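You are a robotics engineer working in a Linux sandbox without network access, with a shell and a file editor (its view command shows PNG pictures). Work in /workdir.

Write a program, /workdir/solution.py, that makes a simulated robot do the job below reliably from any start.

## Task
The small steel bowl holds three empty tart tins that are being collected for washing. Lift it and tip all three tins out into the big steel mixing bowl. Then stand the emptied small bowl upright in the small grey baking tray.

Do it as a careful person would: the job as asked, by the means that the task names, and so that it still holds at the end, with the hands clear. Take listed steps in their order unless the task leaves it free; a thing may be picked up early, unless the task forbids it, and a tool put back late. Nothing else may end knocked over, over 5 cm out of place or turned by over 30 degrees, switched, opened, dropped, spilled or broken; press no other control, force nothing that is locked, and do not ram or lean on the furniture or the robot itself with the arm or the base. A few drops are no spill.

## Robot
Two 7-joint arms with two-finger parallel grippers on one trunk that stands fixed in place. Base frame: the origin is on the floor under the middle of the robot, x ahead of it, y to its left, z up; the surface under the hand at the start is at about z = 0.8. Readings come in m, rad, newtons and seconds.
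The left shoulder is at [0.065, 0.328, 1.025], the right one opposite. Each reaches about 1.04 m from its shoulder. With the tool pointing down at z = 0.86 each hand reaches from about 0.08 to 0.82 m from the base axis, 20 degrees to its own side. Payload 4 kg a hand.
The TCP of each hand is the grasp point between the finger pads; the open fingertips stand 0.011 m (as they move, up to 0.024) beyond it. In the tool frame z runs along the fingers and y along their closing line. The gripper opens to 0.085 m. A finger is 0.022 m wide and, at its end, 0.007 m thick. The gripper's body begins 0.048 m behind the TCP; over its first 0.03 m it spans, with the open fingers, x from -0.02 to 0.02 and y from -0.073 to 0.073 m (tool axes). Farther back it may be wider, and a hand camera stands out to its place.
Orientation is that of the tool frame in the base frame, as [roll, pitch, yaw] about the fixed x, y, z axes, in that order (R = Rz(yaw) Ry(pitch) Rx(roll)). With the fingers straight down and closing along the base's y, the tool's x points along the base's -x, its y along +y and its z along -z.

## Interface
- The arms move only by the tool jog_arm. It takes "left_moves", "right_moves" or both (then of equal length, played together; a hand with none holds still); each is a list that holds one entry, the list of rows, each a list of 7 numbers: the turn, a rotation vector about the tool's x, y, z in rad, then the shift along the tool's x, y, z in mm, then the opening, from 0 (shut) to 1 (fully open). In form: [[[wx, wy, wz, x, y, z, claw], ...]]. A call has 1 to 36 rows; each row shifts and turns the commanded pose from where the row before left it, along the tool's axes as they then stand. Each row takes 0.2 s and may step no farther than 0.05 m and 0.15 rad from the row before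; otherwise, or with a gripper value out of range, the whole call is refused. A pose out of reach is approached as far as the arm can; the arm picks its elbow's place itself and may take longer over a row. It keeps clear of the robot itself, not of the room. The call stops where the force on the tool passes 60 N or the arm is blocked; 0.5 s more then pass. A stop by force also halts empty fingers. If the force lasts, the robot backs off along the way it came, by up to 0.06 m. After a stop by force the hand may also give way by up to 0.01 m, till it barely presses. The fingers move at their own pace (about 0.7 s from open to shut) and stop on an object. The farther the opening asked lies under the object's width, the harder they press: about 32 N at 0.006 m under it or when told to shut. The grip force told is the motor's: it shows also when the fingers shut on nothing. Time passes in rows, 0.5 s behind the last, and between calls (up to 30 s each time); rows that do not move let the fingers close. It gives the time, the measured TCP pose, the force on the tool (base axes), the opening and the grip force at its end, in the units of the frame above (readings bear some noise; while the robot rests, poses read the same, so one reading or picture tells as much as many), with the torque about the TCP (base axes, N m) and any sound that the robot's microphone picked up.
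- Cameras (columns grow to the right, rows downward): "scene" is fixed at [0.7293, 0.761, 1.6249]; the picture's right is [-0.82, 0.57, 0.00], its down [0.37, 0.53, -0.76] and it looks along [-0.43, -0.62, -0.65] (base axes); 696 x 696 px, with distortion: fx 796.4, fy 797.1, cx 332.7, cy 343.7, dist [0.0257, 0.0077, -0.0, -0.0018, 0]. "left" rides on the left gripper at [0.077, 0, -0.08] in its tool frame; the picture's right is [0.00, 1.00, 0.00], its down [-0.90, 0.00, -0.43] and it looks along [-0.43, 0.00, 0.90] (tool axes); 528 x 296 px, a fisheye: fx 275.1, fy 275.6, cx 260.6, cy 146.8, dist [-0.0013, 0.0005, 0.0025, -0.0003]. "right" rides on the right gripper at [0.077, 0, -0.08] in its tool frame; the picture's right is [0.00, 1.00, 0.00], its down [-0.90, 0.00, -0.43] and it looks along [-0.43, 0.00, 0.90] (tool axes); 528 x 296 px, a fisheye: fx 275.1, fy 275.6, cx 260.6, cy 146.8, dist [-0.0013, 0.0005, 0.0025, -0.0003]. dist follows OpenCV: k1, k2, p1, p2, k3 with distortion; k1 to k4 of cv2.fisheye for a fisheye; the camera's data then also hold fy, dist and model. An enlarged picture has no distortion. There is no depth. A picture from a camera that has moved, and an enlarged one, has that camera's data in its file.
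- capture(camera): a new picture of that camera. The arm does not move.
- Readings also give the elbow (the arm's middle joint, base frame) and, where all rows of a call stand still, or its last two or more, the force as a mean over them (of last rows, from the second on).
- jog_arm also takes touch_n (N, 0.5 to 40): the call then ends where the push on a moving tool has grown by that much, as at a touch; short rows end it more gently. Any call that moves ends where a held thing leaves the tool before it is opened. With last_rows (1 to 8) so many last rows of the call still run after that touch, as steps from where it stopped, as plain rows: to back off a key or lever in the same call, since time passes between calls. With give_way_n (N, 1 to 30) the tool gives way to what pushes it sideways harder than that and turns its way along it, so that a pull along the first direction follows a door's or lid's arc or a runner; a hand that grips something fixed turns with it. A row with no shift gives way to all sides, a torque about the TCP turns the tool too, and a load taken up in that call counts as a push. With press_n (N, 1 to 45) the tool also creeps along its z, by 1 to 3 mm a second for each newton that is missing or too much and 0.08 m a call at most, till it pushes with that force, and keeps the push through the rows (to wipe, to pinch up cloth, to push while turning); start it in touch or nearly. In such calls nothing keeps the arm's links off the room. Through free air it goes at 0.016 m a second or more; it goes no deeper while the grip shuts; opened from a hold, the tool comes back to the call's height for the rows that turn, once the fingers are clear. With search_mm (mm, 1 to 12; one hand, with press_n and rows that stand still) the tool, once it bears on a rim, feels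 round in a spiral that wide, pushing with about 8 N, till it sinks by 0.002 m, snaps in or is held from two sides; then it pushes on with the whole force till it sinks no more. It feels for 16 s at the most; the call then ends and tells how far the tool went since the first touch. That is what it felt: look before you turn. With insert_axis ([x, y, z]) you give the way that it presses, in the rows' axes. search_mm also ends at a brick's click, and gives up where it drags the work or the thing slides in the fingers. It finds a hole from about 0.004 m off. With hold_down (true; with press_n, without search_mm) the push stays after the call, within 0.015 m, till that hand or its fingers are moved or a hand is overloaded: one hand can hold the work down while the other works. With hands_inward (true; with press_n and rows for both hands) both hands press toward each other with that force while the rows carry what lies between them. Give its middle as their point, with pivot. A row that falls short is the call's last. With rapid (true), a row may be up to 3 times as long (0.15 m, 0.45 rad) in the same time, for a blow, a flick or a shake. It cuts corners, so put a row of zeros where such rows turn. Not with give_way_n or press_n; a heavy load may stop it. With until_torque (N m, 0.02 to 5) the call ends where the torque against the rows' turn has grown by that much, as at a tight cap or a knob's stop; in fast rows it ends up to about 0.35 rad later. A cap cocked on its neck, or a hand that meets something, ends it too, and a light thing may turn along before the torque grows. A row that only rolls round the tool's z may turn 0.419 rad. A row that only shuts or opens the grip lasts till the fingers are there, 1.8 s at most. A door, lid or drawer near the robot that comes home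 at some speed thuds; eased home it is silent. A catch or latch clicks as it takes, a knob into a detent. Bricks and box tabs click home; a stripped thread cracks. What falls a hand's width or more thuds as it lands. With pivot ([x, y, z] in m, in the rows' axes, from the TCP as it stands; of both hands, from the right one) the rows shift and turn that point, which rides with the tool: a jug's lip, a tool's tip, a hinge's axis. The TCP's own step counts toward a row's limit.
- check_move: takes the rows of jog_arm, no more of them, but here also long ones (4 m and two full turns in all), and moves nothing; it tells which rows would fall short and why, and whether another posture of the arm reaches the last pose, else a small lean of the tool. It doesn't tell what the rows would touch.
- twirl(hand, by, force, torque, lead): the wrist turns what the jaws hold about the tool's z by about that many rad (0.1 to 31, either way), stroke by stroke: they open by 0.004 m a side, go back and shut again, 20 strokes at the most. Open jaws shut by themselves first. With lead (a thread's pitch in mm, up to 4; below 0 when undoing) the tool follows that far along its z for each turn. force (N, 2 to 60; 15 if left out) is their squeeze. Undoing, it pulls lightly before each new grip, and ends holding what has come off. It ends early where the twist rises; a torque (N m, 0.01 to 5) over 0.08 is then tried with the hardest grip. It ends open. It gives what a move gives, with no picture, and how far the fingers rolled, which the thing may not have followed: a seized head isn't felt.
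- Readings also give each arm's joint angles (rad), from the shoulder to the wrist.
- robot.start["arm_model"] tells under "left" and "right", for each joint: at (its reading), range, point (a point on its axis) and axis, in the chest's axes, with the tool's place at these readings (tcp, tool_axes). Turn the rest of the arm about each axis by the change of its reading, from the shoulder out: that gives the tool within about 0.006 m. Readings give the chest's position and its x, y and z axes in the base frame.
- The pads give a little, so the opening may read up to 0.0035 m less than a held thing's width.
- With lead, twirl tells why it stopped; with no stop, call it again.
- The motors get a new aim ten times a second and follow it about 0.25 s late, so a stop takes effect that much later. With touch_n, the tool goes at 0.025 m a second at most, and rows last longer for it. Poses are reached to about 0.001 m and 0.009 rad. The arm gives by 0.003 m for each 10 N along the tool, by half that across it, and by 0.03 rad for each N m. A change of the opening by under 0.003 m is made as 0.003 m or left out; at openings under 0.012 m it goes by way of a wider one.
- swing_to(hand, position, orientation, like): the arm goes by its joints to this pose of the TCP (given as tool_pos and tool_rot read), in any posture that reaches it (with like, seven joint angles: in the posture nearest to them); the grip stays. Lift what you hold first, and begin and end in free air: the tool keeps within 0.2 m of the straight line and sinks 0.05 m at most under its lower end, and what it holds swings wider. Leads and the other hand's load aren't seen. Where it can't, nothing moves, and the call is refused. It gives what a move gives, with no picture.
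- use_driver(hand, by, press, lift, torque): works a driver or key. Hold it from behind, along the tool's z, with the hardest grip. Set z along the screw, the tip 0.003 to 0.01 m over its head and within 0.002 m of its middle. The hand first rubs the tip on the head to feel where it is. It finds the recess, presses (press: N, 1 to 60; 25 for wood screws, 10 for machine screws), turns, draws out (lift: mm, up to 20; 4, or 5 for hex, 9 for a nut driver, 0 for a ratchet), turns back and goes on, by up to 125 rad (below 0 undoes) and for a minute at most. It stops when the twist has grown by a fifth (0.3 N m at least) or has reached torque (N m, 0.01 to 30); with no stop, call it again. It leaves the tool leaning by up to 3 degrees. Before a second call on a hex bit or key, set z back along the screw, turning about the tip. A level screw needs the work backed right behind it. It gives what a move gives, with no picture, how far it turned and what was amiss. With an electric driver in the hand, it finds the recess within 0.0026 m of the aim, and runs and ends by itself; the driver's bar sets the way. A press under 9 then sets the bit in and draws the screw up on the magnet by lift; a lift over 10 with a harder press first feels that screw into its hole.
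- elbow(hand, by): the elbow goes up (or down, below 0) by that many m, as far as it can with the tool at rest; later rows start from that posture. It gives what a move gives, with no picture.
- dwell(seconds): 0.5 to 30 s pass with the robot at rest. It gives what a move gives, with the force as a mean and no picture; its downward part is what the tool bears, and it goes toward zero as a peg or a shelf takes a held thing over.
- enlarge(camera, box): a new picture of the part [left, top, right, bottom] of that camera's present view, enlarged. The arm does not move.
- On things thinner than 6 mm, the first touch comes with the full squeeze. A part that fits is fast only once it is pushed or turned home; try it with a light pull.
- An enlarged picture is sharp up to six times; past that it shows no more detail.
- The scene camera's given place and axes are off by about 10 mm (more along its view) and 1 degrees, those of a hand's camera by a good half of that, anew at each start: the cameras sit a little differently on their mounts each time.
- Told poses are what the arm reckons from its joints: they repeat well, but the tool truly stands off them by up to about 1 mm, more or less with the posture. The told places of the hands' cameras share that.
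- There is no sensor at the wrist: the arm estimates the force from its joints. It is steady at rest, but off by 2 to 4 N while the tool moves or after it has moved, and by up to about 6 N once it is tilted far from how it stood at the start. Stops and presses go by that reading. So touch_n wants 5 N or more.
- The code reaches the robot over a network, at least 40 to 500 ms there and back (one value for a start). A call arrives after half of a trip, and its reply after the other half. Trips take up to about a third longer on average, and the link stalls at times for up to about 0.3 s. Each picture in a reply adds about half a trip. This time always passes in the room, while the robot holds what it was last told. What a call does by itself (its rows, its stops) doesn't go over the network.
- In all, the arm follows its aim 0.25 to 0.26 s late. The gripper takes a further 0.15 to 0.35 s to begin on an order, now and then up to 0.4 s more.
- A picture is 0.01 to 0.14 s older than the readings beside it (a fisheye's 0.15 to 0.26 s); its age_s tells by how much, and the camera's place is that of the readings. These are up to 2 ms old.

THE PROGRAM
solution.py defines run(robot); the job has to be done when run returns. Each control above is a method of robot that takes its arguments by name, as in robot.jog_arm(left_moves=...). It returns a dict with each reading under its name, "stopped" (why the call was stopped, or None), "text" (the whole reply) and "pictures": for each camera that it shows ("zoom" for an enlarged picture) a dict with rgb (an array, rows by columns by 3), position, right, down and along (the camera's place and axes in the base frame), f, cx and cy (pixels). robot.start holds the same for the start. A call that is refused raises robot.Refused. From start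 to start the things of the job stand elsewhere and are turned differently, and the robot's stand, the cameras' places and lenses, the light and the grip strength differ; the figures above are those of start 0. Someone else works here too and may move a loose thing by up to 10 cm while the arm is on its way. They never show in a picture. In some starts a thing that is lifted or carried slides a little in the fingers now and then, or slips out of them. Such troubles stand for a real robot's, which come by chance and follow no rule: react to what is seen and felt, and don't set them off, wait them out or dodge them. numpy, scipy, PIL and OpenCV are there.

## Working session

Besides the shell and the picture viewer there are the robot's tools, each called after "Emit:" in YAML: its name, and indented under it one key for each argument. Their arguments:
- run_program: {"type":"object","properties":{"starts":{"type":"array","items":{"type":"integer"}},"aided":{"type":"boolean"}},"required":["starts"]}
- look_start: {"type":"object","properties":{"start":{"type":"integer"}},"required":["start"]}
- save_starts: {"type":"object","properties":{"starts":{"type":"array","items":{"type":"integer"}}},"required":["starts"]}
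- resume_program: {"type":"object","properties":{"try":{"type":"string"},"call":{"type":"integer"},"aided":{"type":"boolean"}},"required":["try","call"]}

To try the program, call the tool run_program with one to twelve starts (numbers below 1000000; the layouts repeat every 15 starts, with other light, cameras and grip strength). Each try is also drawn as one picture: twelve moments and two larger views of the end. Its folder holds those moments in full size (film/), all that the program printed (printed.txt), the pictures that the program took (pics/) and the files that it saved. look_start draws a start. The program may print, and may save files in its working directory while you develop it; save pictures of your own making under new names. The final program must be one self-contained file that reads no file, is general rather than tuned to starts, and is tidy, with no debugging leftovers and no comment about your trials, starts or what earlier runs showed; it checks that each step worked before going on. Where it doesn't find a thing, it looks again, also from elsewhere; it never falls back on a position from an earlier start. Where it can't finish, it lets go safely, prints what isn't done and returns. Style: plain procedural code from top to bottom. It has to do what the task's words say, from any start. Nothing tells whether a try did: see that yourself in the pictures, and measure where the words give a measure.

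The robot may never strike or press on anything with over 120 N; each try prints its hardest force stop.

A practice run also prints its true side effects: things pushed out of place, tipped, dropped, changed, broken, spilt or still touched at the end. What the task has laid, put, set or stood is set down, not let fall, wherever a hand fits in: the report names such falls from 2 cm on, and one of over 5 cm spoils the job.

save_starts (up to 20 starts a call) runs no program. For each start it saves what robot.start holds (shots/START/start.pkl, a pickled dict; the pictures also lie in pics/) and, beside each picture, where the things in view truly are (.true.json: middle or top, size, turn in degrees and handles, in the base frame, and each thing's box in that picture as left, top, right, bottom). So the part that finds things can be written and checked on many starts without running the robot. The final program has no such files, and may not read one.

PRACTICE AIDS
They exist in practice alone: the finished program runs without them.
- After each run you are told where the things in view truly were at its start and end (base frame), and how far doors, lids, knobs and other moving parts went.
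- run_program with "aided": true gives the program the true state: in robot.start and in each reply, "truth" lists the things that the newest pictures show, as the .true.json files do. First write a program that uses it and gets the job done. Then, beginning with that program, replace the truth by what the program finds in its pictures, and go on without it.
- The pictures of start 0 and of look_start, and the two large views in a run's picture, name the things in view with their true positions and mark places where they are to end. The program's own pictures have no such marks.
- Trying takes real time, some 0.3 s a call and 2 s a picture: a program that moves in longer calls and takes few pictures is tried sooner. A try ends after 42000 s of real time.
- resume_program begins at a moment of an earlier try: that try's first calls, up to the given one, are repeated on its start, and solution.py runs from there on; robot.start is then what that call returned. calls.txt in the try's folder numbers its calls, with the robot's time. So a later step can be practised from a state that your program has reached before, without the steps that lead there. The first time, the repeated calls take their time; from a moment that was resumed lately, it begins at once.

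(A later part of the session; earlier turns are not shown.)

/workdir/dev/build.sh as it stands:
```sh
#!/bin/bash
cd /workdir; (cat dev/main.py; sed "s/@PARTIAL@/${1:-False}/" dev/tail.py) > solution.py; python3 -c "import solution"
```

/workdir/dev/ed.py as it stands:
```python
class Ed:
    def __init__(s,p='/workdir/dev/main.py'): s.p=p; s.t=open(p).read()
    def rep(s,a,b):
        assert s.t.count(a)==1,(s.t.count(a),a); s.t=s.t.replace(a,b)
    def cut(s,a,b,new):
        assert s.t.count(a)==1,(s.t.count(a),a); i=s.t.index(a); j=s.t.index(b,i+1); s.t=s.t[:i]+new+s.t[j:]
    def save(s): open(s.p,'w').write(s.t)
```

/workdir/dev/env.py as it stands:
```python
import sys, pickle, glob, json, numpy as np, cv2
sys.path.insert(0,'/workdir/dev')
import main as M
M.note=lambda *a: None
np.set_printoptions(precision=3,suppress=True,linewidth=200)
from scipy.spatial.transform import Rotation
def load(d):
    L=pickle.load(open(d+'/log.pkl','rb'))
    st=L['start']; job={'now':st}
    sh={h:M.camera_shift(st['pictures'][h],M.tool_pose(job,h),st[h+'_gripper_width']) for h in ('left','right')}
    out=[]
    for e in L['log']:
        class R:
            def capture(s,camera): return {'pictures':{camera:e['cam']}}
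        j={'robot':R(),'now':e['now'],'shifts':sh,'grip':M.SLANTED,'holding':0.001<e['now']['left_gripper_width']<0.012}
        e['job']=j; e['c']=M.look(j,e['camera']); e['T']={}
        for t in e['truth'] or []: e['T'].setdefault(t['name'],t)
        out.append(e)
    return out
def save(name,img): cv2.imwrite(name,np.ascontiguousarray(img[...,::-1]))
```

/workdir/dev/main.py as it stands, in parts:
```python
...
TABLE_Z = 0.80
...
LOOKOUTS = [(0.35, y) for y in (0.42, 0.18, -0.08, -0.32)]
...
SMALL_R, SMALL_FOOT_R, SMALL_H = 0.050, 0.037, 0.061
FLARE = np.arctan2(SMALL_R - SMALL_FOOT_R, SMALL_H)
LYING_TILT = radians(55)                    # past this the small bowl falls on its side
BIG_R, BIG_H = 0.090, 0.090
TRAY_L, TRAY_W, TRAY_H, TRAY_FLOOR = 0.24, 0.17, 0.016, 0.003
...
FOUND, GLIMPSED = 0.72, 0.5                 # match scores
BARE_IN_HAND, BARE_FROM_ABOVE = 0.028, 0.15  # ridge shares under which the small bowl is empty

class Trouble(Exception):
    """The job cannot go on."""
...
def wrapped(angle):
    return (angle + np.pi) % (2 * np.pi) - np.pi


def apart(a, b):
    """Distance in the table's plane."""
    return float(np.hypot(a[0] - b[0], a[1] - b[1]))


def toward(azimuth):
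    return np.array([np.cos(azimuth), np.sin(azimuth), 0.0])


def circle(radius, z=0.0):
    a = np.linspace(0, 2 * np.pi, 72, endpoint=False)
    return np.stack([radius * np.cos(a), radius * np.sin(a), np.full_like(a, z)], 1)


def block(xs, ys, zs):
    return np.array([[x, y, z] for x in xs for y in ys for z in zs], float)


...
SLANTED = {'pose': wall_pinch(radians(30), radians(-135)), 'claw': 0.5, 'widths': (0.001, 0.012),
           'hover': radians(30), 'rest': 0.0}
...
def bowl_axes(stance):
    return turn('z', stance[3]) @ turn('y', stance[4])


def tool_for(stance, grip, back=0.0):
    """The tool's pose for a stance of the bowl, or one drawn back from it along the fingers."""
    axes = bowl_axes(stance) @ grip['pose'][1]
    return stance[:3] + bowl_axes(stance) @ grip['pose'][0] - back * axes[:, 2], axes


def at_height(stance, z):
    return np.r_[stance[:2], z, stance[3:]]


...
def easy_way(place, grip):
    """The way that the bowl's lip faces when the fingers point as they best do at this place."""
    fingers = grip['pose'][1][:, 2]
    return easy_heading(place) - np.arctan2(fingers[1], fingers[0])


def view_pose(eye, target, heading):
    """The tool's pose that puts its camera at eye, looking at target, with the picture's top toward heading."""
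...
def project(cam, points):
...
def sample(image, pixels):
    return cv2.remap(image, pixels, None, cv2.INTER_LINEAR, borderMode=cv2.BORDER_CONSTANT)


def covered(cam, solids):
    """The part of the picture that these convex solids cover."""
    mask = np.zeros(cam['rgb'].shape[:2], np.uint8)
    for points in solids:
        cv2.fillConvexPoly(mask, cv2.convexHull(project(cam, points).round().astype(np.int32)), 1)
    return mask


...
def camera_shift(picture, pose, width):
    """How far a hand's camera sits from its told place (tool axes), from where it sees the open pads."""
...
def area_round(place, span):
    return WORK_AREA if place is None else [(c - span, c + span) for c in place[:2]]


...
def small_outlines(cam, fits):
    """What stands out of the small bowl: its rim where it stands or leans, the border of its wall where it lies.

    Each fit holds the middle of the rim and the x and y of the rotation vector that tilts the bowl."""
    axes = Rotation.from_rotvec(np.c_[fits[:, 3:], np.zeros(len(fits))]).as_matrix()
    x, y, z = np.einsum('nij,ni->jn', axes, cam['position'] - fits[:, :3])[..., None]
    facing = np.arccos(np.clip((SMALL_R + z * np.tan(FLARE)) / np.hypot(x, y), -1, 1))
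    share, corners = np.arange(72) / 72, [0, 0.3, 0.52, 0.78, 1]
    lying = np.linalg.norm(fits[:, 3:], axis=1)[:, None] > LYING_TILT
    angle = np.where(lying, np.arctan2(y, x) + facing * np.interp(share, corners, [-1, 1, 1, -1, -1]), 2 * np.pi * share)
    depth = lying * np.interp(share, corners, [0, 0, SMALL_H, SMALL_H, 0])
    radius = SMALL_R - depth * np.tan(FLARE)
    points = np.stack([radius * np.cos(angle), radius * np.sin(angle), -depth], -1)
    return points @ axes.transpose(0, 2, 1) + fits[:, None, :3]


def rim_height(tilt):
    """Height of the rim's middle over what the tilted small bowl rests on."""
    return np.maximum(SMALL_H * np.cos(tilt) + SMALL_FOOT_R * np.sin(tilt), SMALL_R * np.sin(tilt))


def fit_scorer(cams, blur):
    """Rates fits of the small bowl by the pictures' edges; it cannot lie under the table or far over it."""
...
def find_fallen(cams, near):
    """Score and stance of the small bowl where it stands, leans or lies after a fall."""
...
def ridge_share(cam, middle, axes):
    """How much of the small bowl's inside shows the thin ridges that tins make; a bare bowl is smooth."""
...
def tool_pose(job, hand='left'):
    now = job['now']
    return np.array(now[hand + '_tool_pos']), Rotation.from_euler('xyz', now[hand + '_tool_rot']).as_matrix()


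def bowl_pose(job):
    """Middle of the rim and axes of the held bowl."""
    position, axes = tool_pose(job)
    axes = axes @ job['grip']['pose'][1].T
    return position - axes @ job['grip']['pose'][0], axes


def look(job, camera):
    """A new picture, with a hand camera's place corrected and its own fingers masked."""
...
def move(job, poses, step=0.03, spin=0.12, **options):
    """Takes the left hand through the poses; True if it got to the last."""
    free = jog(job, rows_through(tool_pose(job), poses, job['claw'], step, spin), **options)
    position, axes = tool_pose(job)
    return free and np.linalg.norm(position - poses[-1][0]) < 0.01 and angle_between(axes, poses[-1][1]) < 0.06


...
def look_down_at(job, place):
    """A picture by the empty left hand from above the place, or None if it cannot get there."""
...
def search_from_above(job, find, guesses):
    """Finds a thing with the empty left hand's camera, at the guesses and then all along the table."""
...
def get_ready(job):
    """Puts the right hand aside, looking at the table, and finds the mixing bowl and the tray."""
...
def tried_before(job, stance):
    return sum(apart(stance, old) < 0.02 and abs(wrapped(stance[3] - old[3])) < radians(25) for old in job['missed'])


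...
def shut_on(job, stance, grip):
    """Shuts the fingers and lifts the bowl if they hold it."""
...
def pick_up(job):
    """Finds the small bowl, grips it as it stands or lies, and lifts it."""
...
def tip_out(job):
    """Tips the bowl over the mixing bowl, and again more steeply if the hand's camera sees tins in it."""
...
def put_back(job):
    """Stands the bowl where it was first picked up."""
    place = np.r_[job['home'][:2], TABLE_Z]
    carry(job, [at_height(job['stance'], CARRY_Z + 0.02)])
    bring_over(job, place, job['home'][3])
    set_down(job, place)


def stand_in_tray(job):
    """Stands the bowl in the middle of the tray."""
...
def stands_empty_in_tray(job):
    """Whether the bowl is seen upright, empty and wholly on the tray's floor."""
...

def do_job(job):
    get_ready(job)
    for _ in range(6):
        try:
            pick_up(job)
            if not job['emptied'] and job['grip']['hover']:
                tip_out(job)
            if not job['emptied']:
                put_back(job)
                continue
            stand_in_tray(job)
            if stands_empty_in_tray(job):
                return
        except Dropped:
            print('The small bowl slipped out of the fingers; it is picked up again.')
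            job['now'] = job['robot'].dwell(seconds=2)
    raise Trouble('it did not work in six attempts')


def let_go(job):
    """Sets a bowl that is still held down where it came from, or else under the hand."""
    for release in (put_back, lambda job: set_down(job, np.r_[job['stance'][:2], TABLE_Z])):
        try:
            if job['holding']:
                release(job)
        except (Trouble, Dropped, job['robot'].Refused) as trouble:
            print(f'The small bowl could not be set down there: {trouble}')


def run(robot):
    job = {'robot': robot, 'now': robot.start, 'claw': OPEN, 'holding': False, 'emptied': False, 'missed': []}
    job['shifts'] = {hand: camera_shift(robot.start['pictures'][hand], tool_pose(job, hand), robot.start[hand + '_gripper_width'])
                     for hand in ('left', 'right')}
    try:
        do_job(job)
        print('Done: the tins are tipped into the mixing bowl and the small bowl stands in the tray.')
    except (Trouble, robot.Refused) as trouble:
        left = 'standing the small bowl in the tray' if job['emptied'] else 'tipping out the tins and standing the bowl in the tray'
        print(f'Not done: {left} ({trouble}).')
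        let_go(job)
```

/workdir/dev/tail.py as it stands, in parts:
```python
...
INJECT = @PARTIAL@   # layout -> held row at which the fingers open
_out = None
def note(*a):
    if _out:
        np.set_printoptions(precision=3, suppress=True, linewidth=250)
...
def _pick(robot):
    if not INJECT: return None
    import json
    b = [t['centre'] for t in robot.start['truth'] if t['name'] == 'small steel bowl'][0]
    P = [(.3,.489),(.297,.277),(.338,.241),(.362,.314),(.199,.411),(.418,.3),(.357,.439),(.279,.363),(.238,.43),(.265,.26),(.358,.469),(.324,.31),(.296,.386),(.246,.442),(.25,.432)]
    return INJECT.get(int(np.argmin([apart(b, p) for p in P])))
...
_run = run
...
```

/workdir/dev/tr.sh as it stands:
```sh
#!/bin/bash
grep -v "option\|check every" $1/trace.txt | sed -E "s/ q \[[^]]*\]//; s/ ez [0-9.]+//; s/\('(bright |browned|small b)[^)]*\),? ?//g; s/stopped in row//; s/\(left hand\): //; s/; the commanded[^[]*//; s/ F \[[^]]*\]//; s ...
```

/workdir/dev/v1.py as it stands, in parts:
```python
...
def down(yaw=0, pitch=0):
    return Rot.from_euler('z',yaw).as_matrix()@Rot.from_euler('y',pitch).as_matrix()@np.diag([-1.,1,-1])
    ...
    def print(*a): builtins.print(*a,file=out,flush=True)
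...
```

View /workdir/dev/a.png

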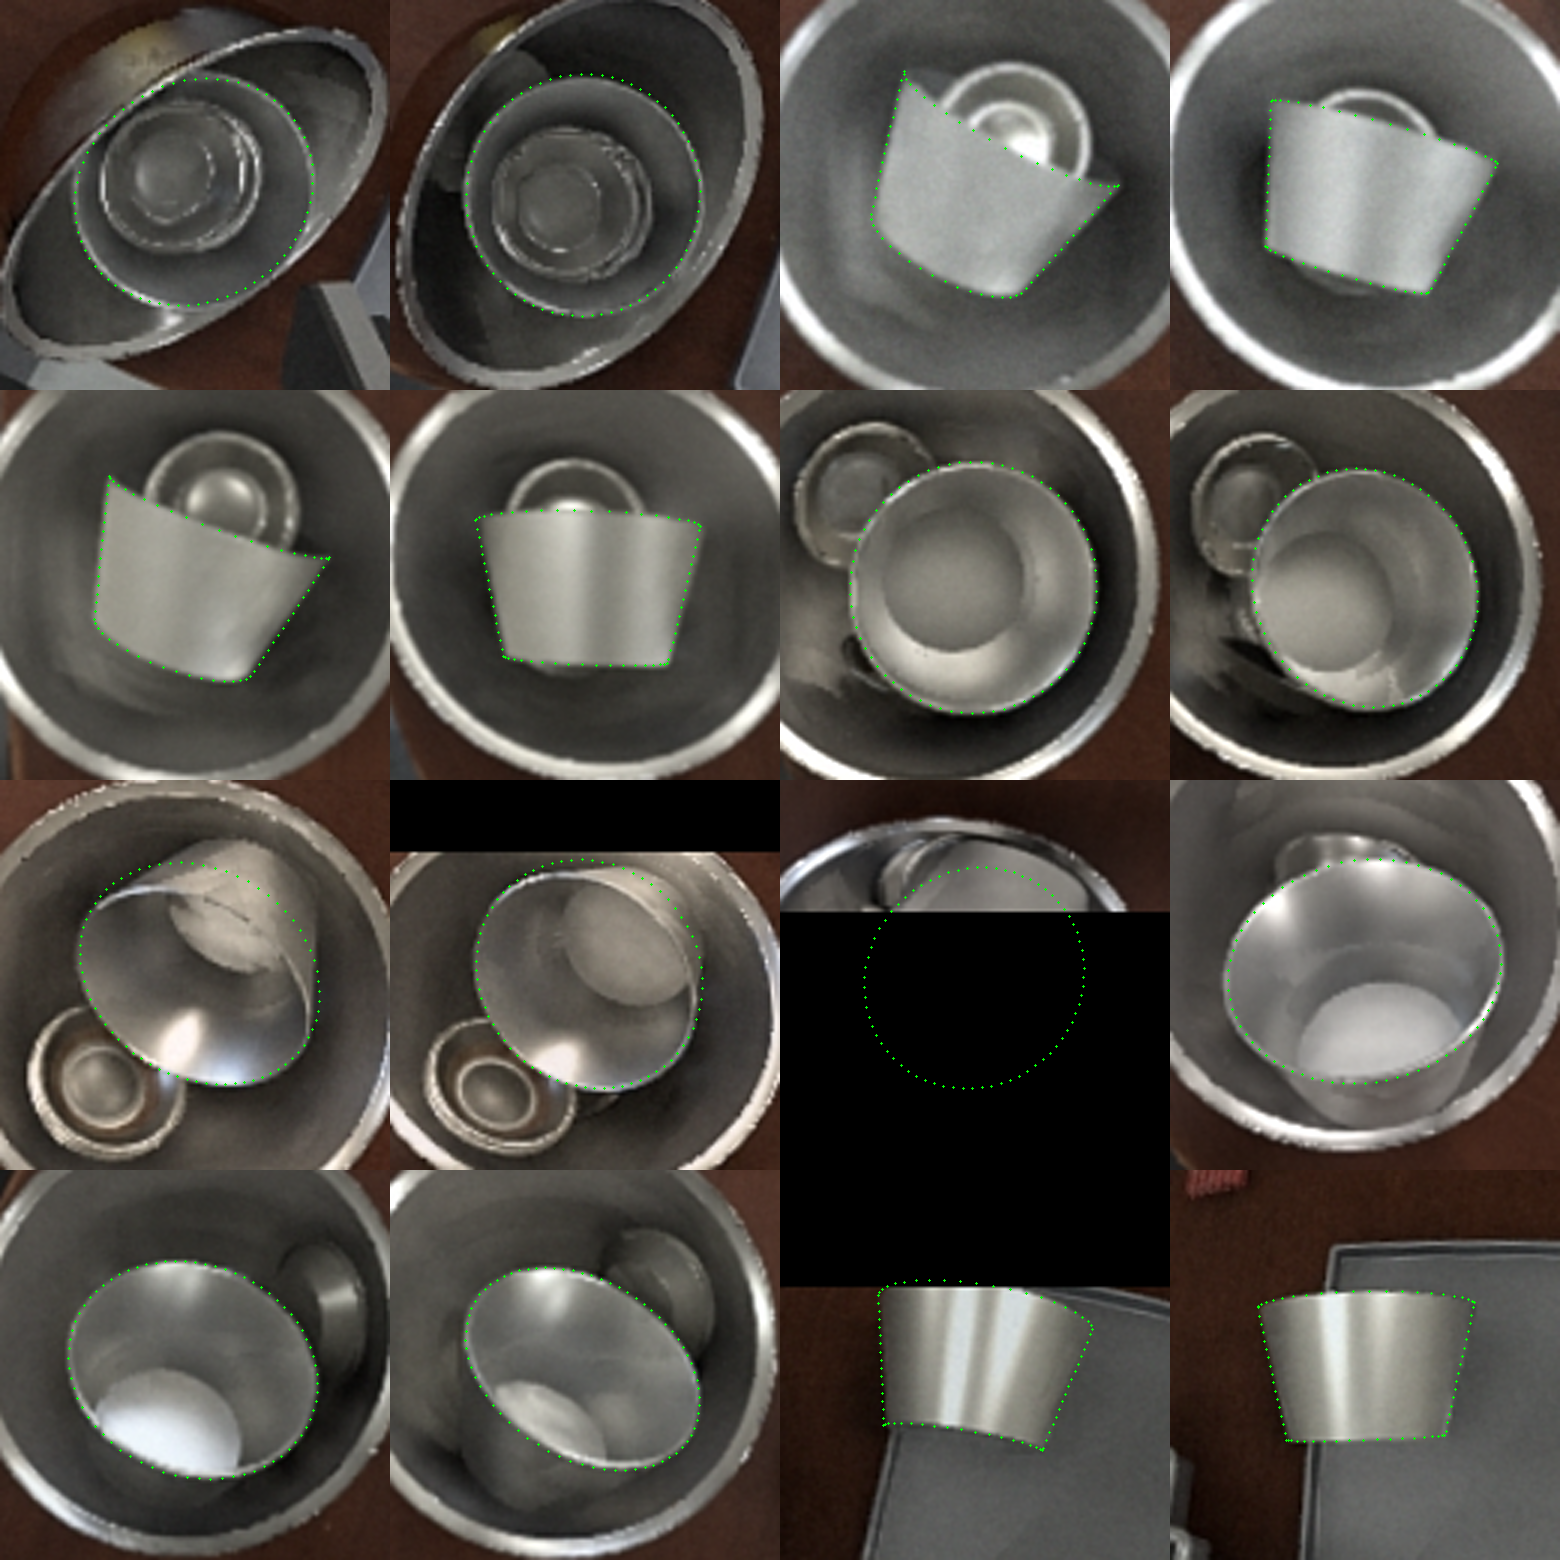

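```bash
cd /workdir && python3 - <<'EOF'
import sys; sys.path.insert(0,'dev')
from ed import Ed
e=Ed()
e.rep("np.maximum(abs(gap - 0.015) - 0.018, 0)","abs(gap - np.clip(gap, -0.003, 0.05))")
e.cut("    cells = block(*(np.arange(low, high, 0.005)","    return fit_fallen",'''    cells = block(*(np.arange(low, high, 0.006) for low, high in area_round(near, 0.15)), TABLE_Z + np.array([0.003, 0.03]))
    rough, guesses = fit_scorer(cams, 1.6), []
    for tilt, ways in ((0, 1), (radians(25), 8), (radians(48), 12), (np.pi / 2 - FLARE, 24)):
        rims = cells + [0, 0, rim_height(tilt)]
        for way in np.arange(ways) * 2 * np.pi / ways:
            scores = rough(np.c_[rims, np.tile(tilt * toward(way + np.pi / 2)[:2], (len(rims), 1))])
            guesses.append((scores.max(), np.r_[rims[scores.argmax()], way, tilt]))
''')
e.rep('''def look_down_at(job, place):
    """A picture by the empty left hand from above the place, or None if it cannot get there."""''','''def look_down_at(job, place, aside=0.0):
    """A picture by the empty left hand from above the place, or None if it cannot get there."""''')
e.rep("view_pose(spot + [0, 0, 0.4], spot, heading)","view_pose(spot + aside + [0, 0, 0.4], spot, heading)")
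e.cut("def search_fallen(job):","# ---------------------------------------------------------------- the steps",'''def survey(job, place):
    """Score and stance of the small bowl in any pose near the place, from three pictures round it."""
    views = [look_down_at(job, place, 0.07 * toward(side)) for side in radians([60, 180, 300])]
    cams = [cam for cam in views if cam is not None]
    return find_fallen(cams, place) if len(cams) > 1 else (0.0, None)


def search_fallen(job):
    """Finds the small bowl in any pose, at the likely places and then all along the table."""
    for spot in [job['mixing bowl'], job['tray'], *LOOKOUTS]:
        score, stance = survey(job, spot)
        if GLIMPSED < score <= FOUND:
            score, stance = survey(job, stance)
        if score > FOUND:
            return stance
    raise Trouble('the small bowl was not found')


''')
e.rep('''    return sum(apart(stance, old) < 0.02 and abs(wrapped(stance[3] - old[3])) < radians(25) for old in job['missed'])''',
'''    """How much a grasp is like those that have failed at this place."""
    return sum(np.cos(stance[3] - old[3]) for old in job['missed'] if apart(stance, old) < 0.03)''')
e.rep("abs(change) - 60 * room + tried_before(job, stance)","abs(change) - 60 * room + 2 * tried_before(job, stance)")
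e.rep("pinched[2] + room / 2 - 0.01 * tried_before(job, stance)","pinched[2] + room / 2 - 0.03 * tried_before(job, stance)")
e.save()
EOF
cat > dev/t_f4.py <<'EOF'
import sys,time; sys.path.insert(0,'dev')
from env import *
from multiprocessing import Pool
cv2.setNumThreads(1)
T=pickle.load(open('/tmp/tri.pkl','rb'))
def one(t):
    t0=time.time(); s,st=M.find_fallen(t['cams'],t['spot']); b=t['b']
    c=st[:3]-0.0305*M.bowl_axes(st)[:,2]
    return t['d'],t['n'],'%.2f'%s,'tilt %.0f'%np.degrees(st[4]),b and (((c-b['centre'])*1000).round(),b['tilt']),'%.1fs'%(time.time()-t0)
with Pool(2) as P:
    for r in P.map(one,T): print(*r)
EOF
python3 dev/t_f4.py; dev/build.sh "{2:22,11:76}"
```

```text
012_start137 34 0.92 tilt 18 (array([2., 8., 2.]), 8) 5.6s
012_start137 52 0.91 tilt 17 (array([ 2.,  7., -1.]), 8) 5.4s
012_start137 70 0.91 tilt 16 (array([ 3.,  6., -2.]), 7) 5.2s
012_start137 88 0.90 tilt 19 (array([3., 7., 1.]), 7) 5.5s
012_start137 106 0.83 tilt 15 (array([ 5.,  5., -3.]), 9) 5.2s
012_start137 124 0.81 tilt 17 (array([ 4.,  6., -3.]), 9) 5.5s
012_start138 42 0.83 tilt 75 (array([ 1., -0., -3.]), 75) 4.8s
012_start139 40 0.85 tilt 76 (array([ 3.,  4., -4.]), 77) 4.9s
012_start140 35 0.94 tilt 9 (array([-2., -1., -4.]), 10) 5.1s
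012_start141 39 0.87 tilt 55 (array([ 2., -1., -2.]), 54) 4.6s
012_start142 44 0.76 tilt 55 (array([ 118., -144.,  -32.]), 42) 4.9s
012_start143 41 0.96 tilt 35 (array([-1.,  0., -5.]), 37) 4.9s
012_start146 49 0.55 tilt 39 (array([-83., 384.,   1.]), 77) 5.4s
012_start146 55 0.72 tilt 76 (array([ 4.,  1., -6.]), 77) 5.2s
012_start146 61 0.54 tilt 49 (array([-121.,  737.,    1.]), 77) 5.5s
012_start146 67 0.65 tilt 50 (array([ 91., 370.,  50.]), 77) 5.5s
012_start146 73 0.56 tilt 20 (array([-94., 379.,   0.]), 77) 5.4s
012_start146 79 0.69 tilt 77 (array([ 4.,  2., -6.]), 77) 5.2s
```

Emit:
run_program:
  starts: [137,146]
  aided: true

```text
start 137: the program ran to its end; ended at 152 s after 70 calls; force stops 0; side effects: none; picture: runs/013_start137/film.png
truly, at the start (base frame, m): small steel bowl middle [0.338, 0.241, 0.83], turned 164.0 degrees; steel mixing bowl middle [0.355, -0.043, 0.845], turned 14.0 degrees; bright tart tin middle [0.338, 0.241, 0.811], turned 164.0 degrees; browned tart tin middle [0.338, 0.241, 0.815], turned 164.0 degrees; bright tart tin middle [0.338, 0.241, 0.819], turned 166.0 degrees; small baking tray top [0.381, -0.331, 0.803], turned 93.0 degrees; custard jug middle [0.554, 0.152, 0.86], turned -97.0 degrees; tart shell middle [0.62, -0.013, 0.901], turned -30.0 degrees; tart shell middle [0.669, 0.041, 0.901], turned -52.0 degrees; tart shell middle [0.642, -0.084, 0.901], turned 157.0 degrees; tart shell middle [0.584, -0.048, 0.841], turned 146.0 degrees
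truly, at the end (base frame, m): small steel bowl middle [0.382, -0.341, 0.834], turned -36.0 degrees; steel mixing bowl middle [0.358, -0.04, 0.845], turned 14.0 degrees; bright tart tin middle [0.354, -0.044, 0.815], turned -146.0 degrees; browned tart tin middle [0.395, -0.013, 0.836], turned 136.0 degrees; bright tart tin middle [0.356, -0.043, 0.811], turned 178.0 degrees; small baking tray top [0.381, -0.331, 0.803], turned 93.0 degrees; small baking tray middle [0.381, -0.331, 0.808], turned 93.0 degrees; tart shell middle [0.598, -0.234, 0.871], turned -165.0 degrees; tart shell middle [0.564, -0.174, 0.841], turned 29.0 degrees; tart shell middle [0.59, -0.242, 0.841], turned 59.0 degrees; tart shell middle [0.634, -0.297, 0.871], turned -26.0 degrees; tart shell middle [0.642, -0.084, 0.901], turned 157.0 degrees; tart shell middle [0.584, -0.048, 0.841], turned 146.0 degrees; tart shell middle [0.62, -0.013, 0.901], turned -30.0 degrees; tart shell middle [0.708, -0.296, 0.871], turned 83.0 degrees; tart shell middle [0.713, -0.099, 0.901], turned -175.0 degrees
The small bowl slipped out of the fingers; it is picked up again.
Done: the tins are tipped into the mixing bowl and the small bowl stands in the tray.

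start 146: the program ran to its end; ended at 117 s after 52 calls; force stops 0; side effects: none; picture: runs/013_start146/film.png
truly, at the start (base frame, m): small steel bowl middle [0.324, 0.31, 0.83], turned 175.0 degrees; steel mixing bowl middle [0.329, 0.053, 0.845], turned 142.0 degrees; bright tart tin middle [0.324, 0.31, 0.819], turned 177.0 degrees; small baking tray top [0.347, -0.312, 0.803], turned 86.0 degrees; custard jug middle [0.572, 0.15, 0.86], turned -104.0 degrees; tart shell middle [0.619, -0.022, 0.901], turned -36.0 degrees; tart shell middle [0.634, -0.094, 0.901], turned 151.0 degrees; tart shell middle [0.547, -0.175, 0.841], turned 23.0 degrees; tart shell middle [0.58, -0.053, 0.841], turned 140.0 degrees; tart shell middle [0.565, -0.246, 0.841], turned 53.0 degrees; tart shell middle [0.688, -0.044, 0.901], turned -96.0 degrees; tart shell middle [0.674, 0.027, 0.901], turned -58.0 degrees; small baking tray middle [0.347, -0.312, 0.808], turned 86.0 degrees; tart shell middle [0.631, -0.001, 0.841], turned 91.0 degrees; tart shell middle [0.703, -0.117, 0.901], turned 179.0 degrees; grey rag middle [0.632, 0.321, 0.813], its own corners [[0.663, 0.305, 0.801], [0.662, 0.387, 0.816], [0.628, 0.41, 0.817], [0.569, 0.251, 0.801]], 35% lying open
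truly, at the end (base frame, m): small steel bowl middle [0.35, -0.315, 0.834], turned 18.0 degrees; steel mixing bowl middle [0.329, 0.053, 0.845], turned 142.0 degrees; bright tart tin middle [0.316, 0.077, 0.836], turned 47.0 degrees; browned tart tin middle [0.318, 0.038, 0.824], turned 65.0 degrees; bright tart tin middle [0.327, 0.049, 0.811], turned -138.0 degrees; small baking tray top [0.347, -0.312, 0.803], turned 86.0 degrees; small baking tray middle [0.347, -0.312, 0.808], turned 86.0 degrees; tart shell middle [0.574, -0.238, 0.871], turned -172.0 degrees; tart shell middle [0.547, -0.175, 0.841], turned 23.0 degrees; tart shell middle [0.565, -0.246, 0.841], turned 53.0 degrees; tart shell middle [0.603, -0.305, 0.871], turned -32.0 degrees; tart shell middle [0.634, -0.094, 0.901], turned 151.0 degrees; tart shell middle [0.619, -0.022, 0.901], turned -36.0 degrees; pastry brush middle [0.505, -0.592, 0.806], turned 90.0 degrees; tart shell middle [0.676, -0.312, 0.871], turned 77.0 degrees; tart shell middle [0.703, -0.117, 0.901], turned 179.0 degrees
The small bowl slipped out of the fingers; it is picked up again.
Done: the tins are tipped into the mixing bowl and the small bowl stands in the tray.
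```

```bash
cd /workdir && for s in 137 146; do dev/tr.sh runs/013_start$s | sed -n '/INJECTED/,$p' | grep -v "swing_to\| c left\|rim 0.05" | head -34 | cut -c1-170; echo; done
```

```text
INJECTED at [0.3363, -0.1213, 1.0063]
21 j 3 t 48.9 p [0.3363, -0.1213, 1.0063] w 0.0 28.1  [([0.356, -0.044, 0.846], 77)]
22 dwell left t 51.6 p [0.3363, -0.1213, 1.0063] w 0.0 28.0  [([0.356, -0.044, 0.846], 77)]
23 j 2 t 52.8 p [0.3363, -0.1215, 1.0507] w 0.0 28.1  [([0.356, -0.044, 0.846], 77)]
24 c scene [([0.356, -0.044, 0.846], 77), ('steel m', [0.358, -0.04, 0.845], 0), ]
25 c right [([0.356, -0.044, 0.846], 77), ('steel m', [0.358, -0.04, 0.845], 0), ]
27 j 4 t 59.0 p [0.2582, -0.0618, 1.095] w 0.0852 0.1  [([0.356, -0.044, 0.846], 77)]
    fallen 0.847 [ 0.366 -0.015  0.85  -1.262  0.418]
47 j 4 t 105.9 p [0.342, -0.088, 1.0365] w 0.0852 0.0  [([0.356, -0.044, 0.846], 77)]
48 j 3 t 107.2 p [0.3477, -0.0678, 0.9492] w 0.0852 0.1  [([0.356, -0.044, 0.846], 77)]
49 j 8 t 110.8 p [0.3541, -0.052, 0.8804] w 0.0852 0.1  [([0.356, -0.044, 0.846], 77)]
50 j 4 t 112.9 p [0.3547, -0.0526, 0.8812] w 0.0604 35.1  [([0.355, -0.044, 0.846], 77)]
51 j 8 t 115.4 p [0.3533, -0.0526, 1.0226] w 0.0604 34.7  [([0.354, -0.044, 0.987], 77)]
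53 j 3 t 117.0 p [0.3243, -0.0857, 0.9739] w 0.0604 34.6  [([0.328, -0.077, 0.939], 75)]
    rim 0.09 0.97 [ 0.358 -0.039  0.89 ]
55 j 8 t 119.9 p [0.3586, -0.0372, 1.01] w 0.0604 34.5  [([0.35, -0.047, 0.976], 111)]
56 j 2 t 121.0 p [0.359, -0.0374, 1.0093] w 0.0604 34.3  [([0.35, -0.047, 0.975], 111)]
57 j 8 t 123.4 p [0.3271, -0.083, 0.9741] w 0.0604 34.6  [([0.331, -0.074, 0.939], 75)]
59 j 24 t 129.2 p [0.3836, -0.3257, 0.9933] w 0.0604 34.0  [([0.388, -0.353, 0.97], 41)]
60 c right [([0.387, -0.353, 0.97], 41), ('steel m', [0.358, -0.04, 0.845], 0), ]
    tray 0.554 [ 0.378 -0.342  0.816  1.676]
    tray 0.897 [ 0.382 -0.334  0.816  1.623]
62 j 4 t 132.5 p [0.3815, -0.3311, 0.9258] w 0.0604 34.0  [([0.386, -0.359, 0.902], 40)]
63 j 14 t 136.0 p [0.3811, -0.3322, 0.8734] w 0.0604 34.1  [([0.386, -0.36, 0.85], 40)]
64 j 4 t 138.2 p [0.3807, -0.3322, 0.8707] w 0.0852 0.1  [([0.383, -0.35, 0.848], 29)]
65 j 7 t 140.5 p [0.3753, -0.2792, 0.9158] w 0.0852 0.0  [([0.382, -0.341, 0.834], 0)]
66 j 5 t 142.2 p [0.3744, -0.2787, 1.0506] w 0.0852 0.0  [([0.382, -0.341, 0.834], 0)]
    tray 0.95 [ 0.38  -0.332  0.816  1.623]
    ridges 0.03
    in tray -0.008 -0.002

INJECTED at [0.2927, -0.2424, 0.9925]
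26 j 3 t 68.4 p [0.2926, -0.2423, 0.9923] w 0.0 15.9  [([0.336, -0.268, 0.834], 0)]
27 dwell left t 71.4 p [0.2926, -0.2423, 0.9923] w 0.0 16.6  [([0.336, -0.268, 0.834], 0)]
28 j 2 t 72.8 p [0.2921, -0.2419, 1.0497] w 0.0 16.4  [([0.336, -0.268, 0.834], 0)]
29 c scene [([0.336, -0.268, 0.834], 0), ('steel m', [0.329, 0.053, 0.845], 0), ]
30 c right [([0.336, -0.268, 0.834], 0), ('steel m', [0.329, 0.053, 0.845], 0), ]
32 j 4 t 81.4 p [0.3182, -0.1652, 1.0947] w 0.0846 0.0  [([0.336, -0.268, 0.834], 0)]
    chosen -30.0
35 j 8 t 85.5 p [0.3214, -0.1945, 0.9229] w 0.0425 0.1  [([0.336, -0.268, 0.834], 0)]
37 j 8 t 90.2 p [0.3071, -0.2282, 0.8635] w 0.0421 0.1  [([0.336, -0.268, 0.834], 0)]
39 j 4 t 93.5 p [0.3071, -0.2281, 0.8637] w 0.0062 18.9  [([0.335, -0.265, 0.834], 0)]
40 j 7 t 96.0 p [0.3061, -0.2294, 0.9939] w 0.0062 19.2  [([0.334, -0.266, 0.964], 1)]
42 j 6 t 98.7 p [0.3073, -0.2932, 0.9937] w 0.0062 19.2  [([0.35, -0.312, 0.964], 1)]
43 c right [([0.349, -0.312, 0.964], 1), ('steel m', [0.329, 0.053, 0.845], 0), ]
    tray 0.942 [ 0.354 -0.314  0.816  1.518]
44 j 4 t 101.6 p [0.3076, -0.2956, 0.9164] w 0.0062 19.7  [([0.35, -0.314, 0.887], 1)]
45 j 14 t 105.4 p [0.3074, -0.2966, 0.8642] w 0.0062 20.1  [([0.35, -0.315, 0.835], 0)]
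46 j 4 t 107.8 p [0.3076, -0.2965, 0.8623] w 0.0429 0.0  [([0.35, -0.315, 0.834], 0)]
47 j 7 t 110.2 p [0.3046, -0.2589, 0.9218] w 0.0429 0.0  [([0.35, -0.315, 0.834], 0)]
48 j 5 t 112.3 p [0.3052, -0.2591, 1.0499] w 0.085 0.1  [([0.35, -0.315, 0.834], 0)]
    tray 0.95 [ 0.348 -0.312  0.816  1.518]
    ridges 0.032
    in tray -0.0 -0.003
```

```bash
cd /workdir && python3 - <<'EOF'
import sys; sys.path.insert(0,'dev')
from ed import Ed
e=Ed()
e.rep('''"""What stands out of the small bowl: its rim where it stands or leans, the border of its wall where it lies.''','''"""What stands out of the small bowl: its rim if the camera looks into it, else the border of its outer wall.''')
e.rep("    lying = np.linalg.norm(fits[:, 3:], axis=1)[:, None] > LYING_TILT\n","    sideways = np.arctan2(np.hypot(x, y), z) > radians(62)\n")
e.rep("np.where(lying, ","np.where(sideways, ")
e.rep("depth = lying * ","depth = sideways * ")
e.rep("LYING_TILT = radians(55)                    # past this the small bowl falls on its side\n","LYING_TILT = radians(60)                    # past this the small bowl counts as lying on its side\n")
e.save()
s=open('dev/tail.py').read()
s=s.replace("""    try:
        _run(p)
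""","""    try:
        if robot.start['t'] > 1:
            L = _pickle.load(open(RESUME + '/log.pkl', 'rb')); st = L['start']
            T = {t['name']: t for t in st['truth'] if 'centre' in t or t['name'] == 'small baking tray'}
            job = {'robot': p, 'now': robot.start, 'claw': 0.0, 'holding': False, 'emptied': False, 'missed': []}
            job['shifts'] = {h: camera_shift(st['pictures'][h], tool_pose({'now': st}, h), st[h + '_gripper_width']) for h in ('left', 'right')}
            b = np.array(T['small steel bowl']['centre']) + [0, 0, 0.03]; tr = T['small baking tray']
            job.update({'mixing bowl': np.array(T['steel mixing bowl']['centre']), 'tray': np.r_[tr.get('top', tr.get('centre')), radians(tr['yaw'])], 'home': np.r_[b, easy_way(b, SLANTED), 0]})
            globals()['get_ready'] = lambda job: None
            try: do_job(job); print('Done')
            except Trouble as t: print('Trouble', t); let_go(job)
        else:
            _run(p)
""").replace("_out = None\n","_out = None\nRESUME = '@RESUME@'\n").replace("if not INJECT: return None","if not INJECT or robot.start['t'] > 1: return None")
open('dev/tail.py','w').write(s)
open('dev/build.sh','w').write('''#!/bin/bash
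cd /workdir; (cat dev/main.py; sed "s/@PARTIAL@/${1:-False}/; s#@RESUME@#/workdir/runs/$2#" dev/tail.py) > solution.py; python3 -c "import solution"
''')
EOF
python3 dev/t_f4.py; dev/build.sh False 012_start137; sed -n 15,30p runs/012_start137/calls.txt | cut -c1-150
```

```text
012_start137 34 0.92 tilt 18 (array([2., 8., 2.]), 8) 5.3s
012_start137 52 0.91 tilt 17 (array([ 2.,  7., -1.]), 8) 5.6s
012_start137 70 0.91 tilt 16 (array([ 3.,  6., -2.]), 7) 5.6s
012_start137 88 0.90 tilt 19 (array([3., 7., 1.]), 7) 5.3s
012_start137 106 0.83 tilt 15 (array([ 5.,  5., -3.]), 9) 5.5s
012_start137 124 0.81 tilt 17 (array([ 4.,  6., -3.]), 9) 5.6s
012_start138 42 0.83 tilt 75 (array([ 1., -0., -3.]), 75) 5.4s
012_start139 40 0.85 tilt 76 (array([ 3.,  4., -4.]), 77) 5.6s
012_start140 35 0.94 tilt 9 (array([-2., -1., -4.]), 10) 4.7s
012_start141 39 0.87 tilt 56 (array([ 2., -1., -0.]), 54) 5.5s
012_start142 44 0.76 tilt 40 (array([ 0.,  3., -7.]), 42) 5.8s
012_start143 41 0.96 tilt 35 (array([-1.,  0., -5.]), 37) 4.6s
012_start146 49 0.55 tilt 39 (array([-83., 384.,   1.]), 77) 5.3s
012_start146 55 0.72 tilt 76 (array([ 4.,  1., -6.]), 77) 5.6s
012_start146 61 0.46 tilt 72 (array([179., 655.,  -4.]), 77) 5.3s
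012_start146 67 0.60 tilt 56 (array([-110.,  423.,    0.]), 77) 5.4s
012_start146 73 0.56 tilt 20 (array([-94., 379.,   0.]), 77) 5.6s
012_start146 79 0.69 tilt 77 (array([ 4.,  2., -6.]), 77) 5.4s
15 38.3 s check_move
16 41.9 s jog_arm
17 42.1 s capture
18 42.5 s check_move
19 43.5 s jog_arm
20 43.7 s capture
21 45.2 s jog_arm
22 47.2 s jog_arm
23 49.9 s dwell
24 51.0 s jog_arm
25 51.2 s capture
26 52.0 s capture
27 54.6 s swing_to
28 57.0 s jog_arm
29 57.2 s capture
30 59.2 s swing_to
```

Emit:
resume_program:
  try: "012_start137"
  call: 23
  aided: true

```text
start 137: the program ran to its end; ended at 197 s after 74 calls; force stops 0; side effects: none; picture: runs/014_start137/film.png
truly, at the start (base frame, m): small steel bowl middle [0.338, 0.241, 0.83], turned 164.0 degrees; steel mixing bowl middle [0.355, -0.043, 0.845], turned 14.0 degrees; bright tart tin middle [0.338, 0.241, 0.811], turned 164.0 degrees; browned tart tin middle [0.338, 0.241, 0.815], turned 164.0 degrees; bright tart tin middle [0.338, 0.241, 0.819], turned 166.0 degrees; small baking tray top [0.381, -0.331, 0.803], turned 93.0 degrees; custard jug middle [0.554, 0.152, 0.86], turned -97.0 degrees; tart shell middle [0.62, -0.013, 0.901], turned -30.0 degrees; tart shell middle [0.669, 0.041, 0.901], turned -52.0 degrees; tart shell middle [0.642, -0.084, 0.901], turned 157.0 degrees; tart shell middle [0.584, -0.048, 0.841], turned 146.0 degrees
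truly, at the end (base frame, m): small steel bowl middle [0.381, -0.331, 0.834], turned 16.0 degrees; steel mixing bowl middle [0.357, -0.043, 0.845], turned 13.0 degrees; bright tart tin middle [0.35, -0.062, 0.824], turned 112.0 degrees; browned tart tin middle [0.369, -0.026, 0.837], turned 146.0 degrees; bright tart tin middle [0.354, -0.046, 0.811], turned 143.0 degrees; small baking tray top [0.381, -0.331, 0.803], turned 93.0 degrees; small baking tray middle [0.381, -0.331, 0.808], turned 93.0 degrees; tart shell middle [0.598, -0.234, 0.871], turned -165.0 degrees; tart shell middle [0.564, -0.174, 0.841], turned 29.0 degrees; tart shell middle [0.59, -0.242, 0.841], turned 59.0 degrees; tart shell middle [0.634, -0.297, 0.871], turned -26.0 degrees; tart shell middle [0.642, -0.084, 0.901], turned 157.0 degrees; tart shell middle [0.584, -0.048, 0.841], turned 146.0 degrees; tart shell middle [0.62, -0.013, 0.901], turned -30.0 degrees; tart shell middle [0.708, -0.296, 0.871], turned 83.0 degrees; tart shell middle [0.713, -0.099, 0.901], turned -175.0 degrees
Done
```

```bash
cd /workdir && dev/tr.sh runs/014_start137 | grep -v "swing_to\|rim 0.05" | head -44 | cut -c1-170
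```

```text
    shift 0.692 [0.003 0.004 0.003]
    shift 0.72 [ 0.005  0.003 -0.004]
1 j 2 t 51.8 p [0.3368, -0.1218, 1.05] w 0.0 28.3  [([0.332, -0.105, 0.842], 8)]
2 c scene [([0.332, -0.105, 0.842], 8), ('steel m', [0.338, -0.081, 0.858], 48), ]
3 c right [([0.332, -0.105, 0.842], 8), ('steel m', [0.338, -0.081, 0.858], 48), ]
5 j 4 t 57.8 p [0.2278, -0.0746, 1.0942] w 0.0852 0.0  [([0.332, -0.105, 0.842], 8)]
6 c left [([0.332, -0.105, 0.842], 8), ('steel m', [0.338, -0.081, 0.858], 48), ]
8 c left [([0.332, -0.105, 0.842], 8), ('steel m', [0.338, -0.081, 0.858], 48), ]
10 c left [([0.332, -0.105, 0.842], 8), ('steel m', [0.338, -0.081, 0.858], 48), ]
12 c left [([0.332, -0.105, 0.842], 8), ('steel m', [0.338, -0.081, 0.858], 48), ]
    fallen 0.899 [ 0.327 -0.104  0.874  0.246 -0.27 ]
15 j 4 t 79.8 p [0.3416, -0.0905, 1.0556] w 0.0256 0.0  [([0.332, -0.105, 0.842], 8)]
16 j 4 t 81.3 p [0.3538, -0.0812, 0.974] w 0.0268 3.1  [([0.333, -0.104, 0.843], 7)]
17 j 8 t 82.6 p [0.3571, -0.0807, 0.974] w 0.026 0.6 STOP  2 the force on the tool changed by as much as was asked[([0.334, -0.104, 0.843], 6)]
18 j 1 t 83.6 p [0.3529, -0.0803, 0.9742] w 0.0268 3.4  [([0.333, -0.104, 0.843], 8)]
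19 j 3 t 84.9 p [0.3513, -0.0808, 1.0426] w 0.0256 0.1  [([0.332, -0.105, 0.842], 8)]
20 c scene [([0.332, -0.105, 0.842], 8), ('steel m', [0.338, -0.081, 0.858], 48), ]
21 c right [([0.332, -0.105, 0.842], 8), ('steel m', [0.338, -0.081, 0.858], 48), ]
23 j 4 t 93.9 p [0.2278, -0.0748, 1.0948] w 0.0852 0.0  [([0.332, -0.105, 0.842], 8)]
24 c left [([0.332, -0.105, 0.842], 8), ('steel m', [0.338, -0.081, 0.858], 48), ]
26 c left [([0.332, -0.105, 0.842], 8), ('steel m', [0.338, -0.081, 0.858], 48), ]
28 c left [([0.332, -0.105, 0.842], 8), ('steel m', [0.338, -0.081, 0.858], 48), ]
30 c left [([0.332, -0.105, 0.842], 8), ('steel m', [0.338, -0.081, 0.858], 48), ]
    fallen 0.876 [ 0.327 -0.104  0.875  0.26  -0.297]
33 j 4 t 116.3 p [0.3023, -0.1416, 1.0226] w 0.0256 0.0  [([0.332, -0.105, 0.842], 8)]
34 j 4 t 117.8 p [0.3021, -0.1413, 0.9326] w 0.0256 0.0  [([0.332, -0.105, 0.842], 8)]
35 j 8 t 121.4 p [0.3031, -0.1417, 0.8622] w 0.0256 0.0  [([0.332, -0.105, 0.842], 8)]
36 j 4 t 123.3 p [0.3045, -0.1421, 0.8709] w 0.006 34.0  [([0.328, -0.109, 0.843], 13)]
37 j 7 t 125.4 p [0.3031, -0.1392, 0.9987] w 0.0056 33.3  [([0.326, -0.108, 0.968], 16)]
38 j 1 t 126.5 p [0.3025, -0.1416, 1.0274] w 0.0056 33.1  [([0.326, -0.11, 0.997], 15)]
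40 j 15 t 130.6 p [0.37, 0.2029, 0.9967] w 0.0056 33.0  [([0.343, 0.238, 0.976], 8)]
41 j 4 t 132.2 p [0.3697, 0.2021, 0.9173] w 0.0056 33.4  [([0.343, 0.237, 0.896], 8)]
42 j 14 t 135.7 p [0.3699, 0.2021, 0.8614] w 0.0056 33.1  [([0.343, 0.238, 0.841], 7)]
43 j 4 t 137.8 p [0.3698, 0.2021, 0.8615] w 0.026 0.0  [([0.347, 0.239, 0.83], 0)]
44 j 7 t 140.0 p [0.379, 0.1899, 0.93] w 0.026 0.0  [([0.347, 0.239, 0.83], 0)]
45 j 5 t 141.7 p [0.3795, 0.1907, 1.0503] w 0.0848 0.0  [([0.347, 0.239, 0.83], 0)]
46 c scene [([0.347, 0.239, 0.83], 0), ('steel m', [0.357, -0.043, 0.845], 0), ]
47 c right [([0.347, 0.239, 0.83], 0), ('steel m', [0.357, -0.043, 0.845], 0), ]
49 c left [([0.347, 0.239, 0.83], 0), ('steel m', [0.357, -0.043, 0.845], 0), ]
    chosen -10.0
51 j 6 t 151.2 p [0.3943, 0.1838, 0.9223] w 0.0428 0.0  [([0.347, 0.239, 0.83], 0)]
52 c left [([0.347, 0.239, 0.83], 0), ('steel m', [0.357, -0.043, 0.845], 0), ]
53 j 8 t 155.4 p [0.3922, 0.2204, 0.8641] w 0.0428 0.2  [([0.347, 0.239, 0.83], 0)]
54 c left [([0.347, 0.239, 0.83], 0), ('steel m', [0.357, -0.043, 0.845], 0), ]
```

```bash
cd /workdir && python3 - <<'EOF'
import sys; sys.path.insert(0,'dev')
from ed import Ed
e=Ed()
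e.rep('''def ridge_share(cam, middle, axes):
    """How much of the small bowl's inside shows the thin ridges that tins make; a bare bowl is smooth."""
    inside = covered(cam, [circle(SMALL_R - 0.014, -0.008) @ axes.T + middle]) * cam['seen'] > 0''','''def ridge_share(cam, outline):
    """How much of the picture within an outline shows the thin ridges that tins make; a bare bowl is smooth."""
    inside = covered(cam, [outline]) * cam['seen'] > 0''')
e.rep("""        job['emptied'] = job['grip'] is not SLANTED or ridge_share(look(job, 'left'), *bowl_pose(job)) < BARE_IN_HAND
""","""        middle, axes = bowl_pose(job)
        job['emptied'] = job['grip'] is not SLANTED or ridge_share(look(job, 'left'), MOUTH @ axes.T + middle) < BARE_IN_HAND
""")
e.rep("ridge_share(cam, bowl, np.eye(3))","ridge_share(cam, MOUTH + bowl)")
e.rep("HAND_CORNERS = np.vstack","MOUTH = circle(SMALL_R - 0.014, -0.008)\nHAND_CORNERS = np.vstack")
e.rep("at_height(down, down[2] - 0.005)","at_height(down, down[2] - 0.01)")
e.rep("""    if move(job, [tool_for(stance, grip, 0.07)]) and move(job, [tool_for(stance, grip)], step=0.01, touch_n=8):
        if shut_on(job, stance, grip):
            return True
    move(job, [tool_for(stance, grip, 0.07)], step=0.015)""","""    if move(job, [tool_for(stance, grip)], step=0.01, touch_n=8) and shut_on(job, stance, grip):
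        return True
    move(job, [tool_for(stance, grip, 0.16)], step=0.015)""")
e.save()
EOF
cat > dev/t_empty3.py <<'EOF'
import sys,time; sys.path.insert(0,'dev')
from env import *
from multiprocessing import Pool
cv2.setNumThreads(1)
def one(d):
    out=[]
    for e in load(d):
        b=e['T'].get('steel mixing bowl'); s=e['T'].get('small steel bowl')
        if e['camera']!='left' or not b or b['tilt']>3 or e['now']['left_gripper_width']<0.08 or e['now']['left_tool_pos'][2]<1.03: continue
        c=np.array(b['centre']); cam=e['c']
        if M.apart(c,cam['position'])>0.2 or (s and M.apart(s['centre'],c)<0.1): continue
        O=M.circle(0.05,0.82)+[c[0],c[1],0]
        if M.sample(cam['seen'],M.project(cam,O[None])).mean()<0.9: continue
        full=any('tart tin' in t['name'] and M.apart(t['centre'],c)<0.07 for t in e['truth'])
        out.append((full,float(round(M.apart(c,cam['position']),2)),float(round(M.ridge_share(cam,O),3)),d[5:],e['n']))
    return out
with Pool(2) as P: R=sum(P.map(one,sorted(glob.glob('runs/00[89]_*')+glob.glob('runs/01[023]_*'))),[])
for f in (True,False):
    print(f,sorted([r[1:3] for r in R if r[0]==f],key=lambda r:r[1]))
EOF
python3 dev/t_empty3.py
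```

```text
True [(0.07, 0.253), (0.13, 0.287), (0.04, 0.294), (0.07, 0.295), (0.06, 0.299), (0.14, 0.327), (0.06, 0.335), (0.07, 0.338), (0.08, 0.343), (0.18, 0.343), (0.14, 0.347), (0.1, 0.348), (0.13, 0.349), (0.1, 0.357), (0.07, 0.358), (0.11, 0.36), (0.03, 0.364), (0.07, 0.373), (0.07, 0.378), (0.07, 0.396), (0.07, 0.399), (0.05, 0.411), (0.07, 0.421), (0.08, 0.423), (0.07, 0.424), (0.07, 0.483)]
False [(0.16, 0.063), (0.15, 0.067), (0.16, 0.068), (0.16, 0.068), (0.17, 0.072), (0.14, 0.076), (0.16, 0.079), (0.14, 0.081), (0.16, 0.086), (0.13, 0.086), (0.11, 0.088), (0.11, 0.088)]
```

```bash
cd /workdir && python3 - <<'EOF'
import sys; sys.path.insert(0,'dev')
from ed import Ed
e=Ed()
e.cut("def do_job(job):","def let_go",'''def tins_in_mixing_bowl(job):
    """Whether the mixing bowl is seen upright with tins in it."""
    big, cam = search_from_above(job, find_big, [job['mixing bowl']])
    return big is not None and ridge_share(cam, circle(0.05, 0.02 - BIG_H) + big) > BARE_FROM_ABOVE


def attempt(job):
    """Goes on with the job from wherever the small bowl is."""
    pick_up(job)
    if not job['emptied'] and job['grip']['hover']:
        tip_out(job)
    if job['emptied']:
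        stand_in_tray(job)
        job['stood'] = stands_empty_in_tray(job)
    else:
        put_back(job)


def do_job(job):
    get_ready(job)
    for _ in range(6):
        try:
            attempt(job)
        except Dropped:
            print('The small bowl slipped out of the fingers; it is picked up again.')
            job['now'] = job['robot'].dwell(seconds=2)
        if job['stood']:
            break
    else:
        raise Trouble('it did not work in six attempts')
    if not tins_in_mixing_bowl(job):
        job['emptied'] = False
        raise Trouble('no tins are seen in the mixing bowl')


''')
e.rep("'emptied': False, 'missed': []}","'emptied': False, 'stood': False, 'missed': []}")
e.cut("        left = 'standing","        let_go(job)\n","""        steps = {'emptied': 'tipping the tins into the mixing bowl', 'stood': 'standing the small bowl in the tray'}
        print('Not done:', ' and '.join(step for key, step in steps.items() if not job[key]), f'({trouble}).')
""")
e.rep("# ridge shares under which the small bowl is empty","# ridge shares under which a bowl is empty")
e.save()
s=open('dev/tail.py').read().replace("'emptied': False,","'emptied': False, 'stood': False,"); open('dev/tail.py','w').write(s)
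EOF
dev/build.sh "{0:17,1:14,2:19,3:15,4:31,5:38,6:41,7:47,8:53,9:63,10:69,11:74,12:36,13:58,14:26}"
```

```text
(no output)
```

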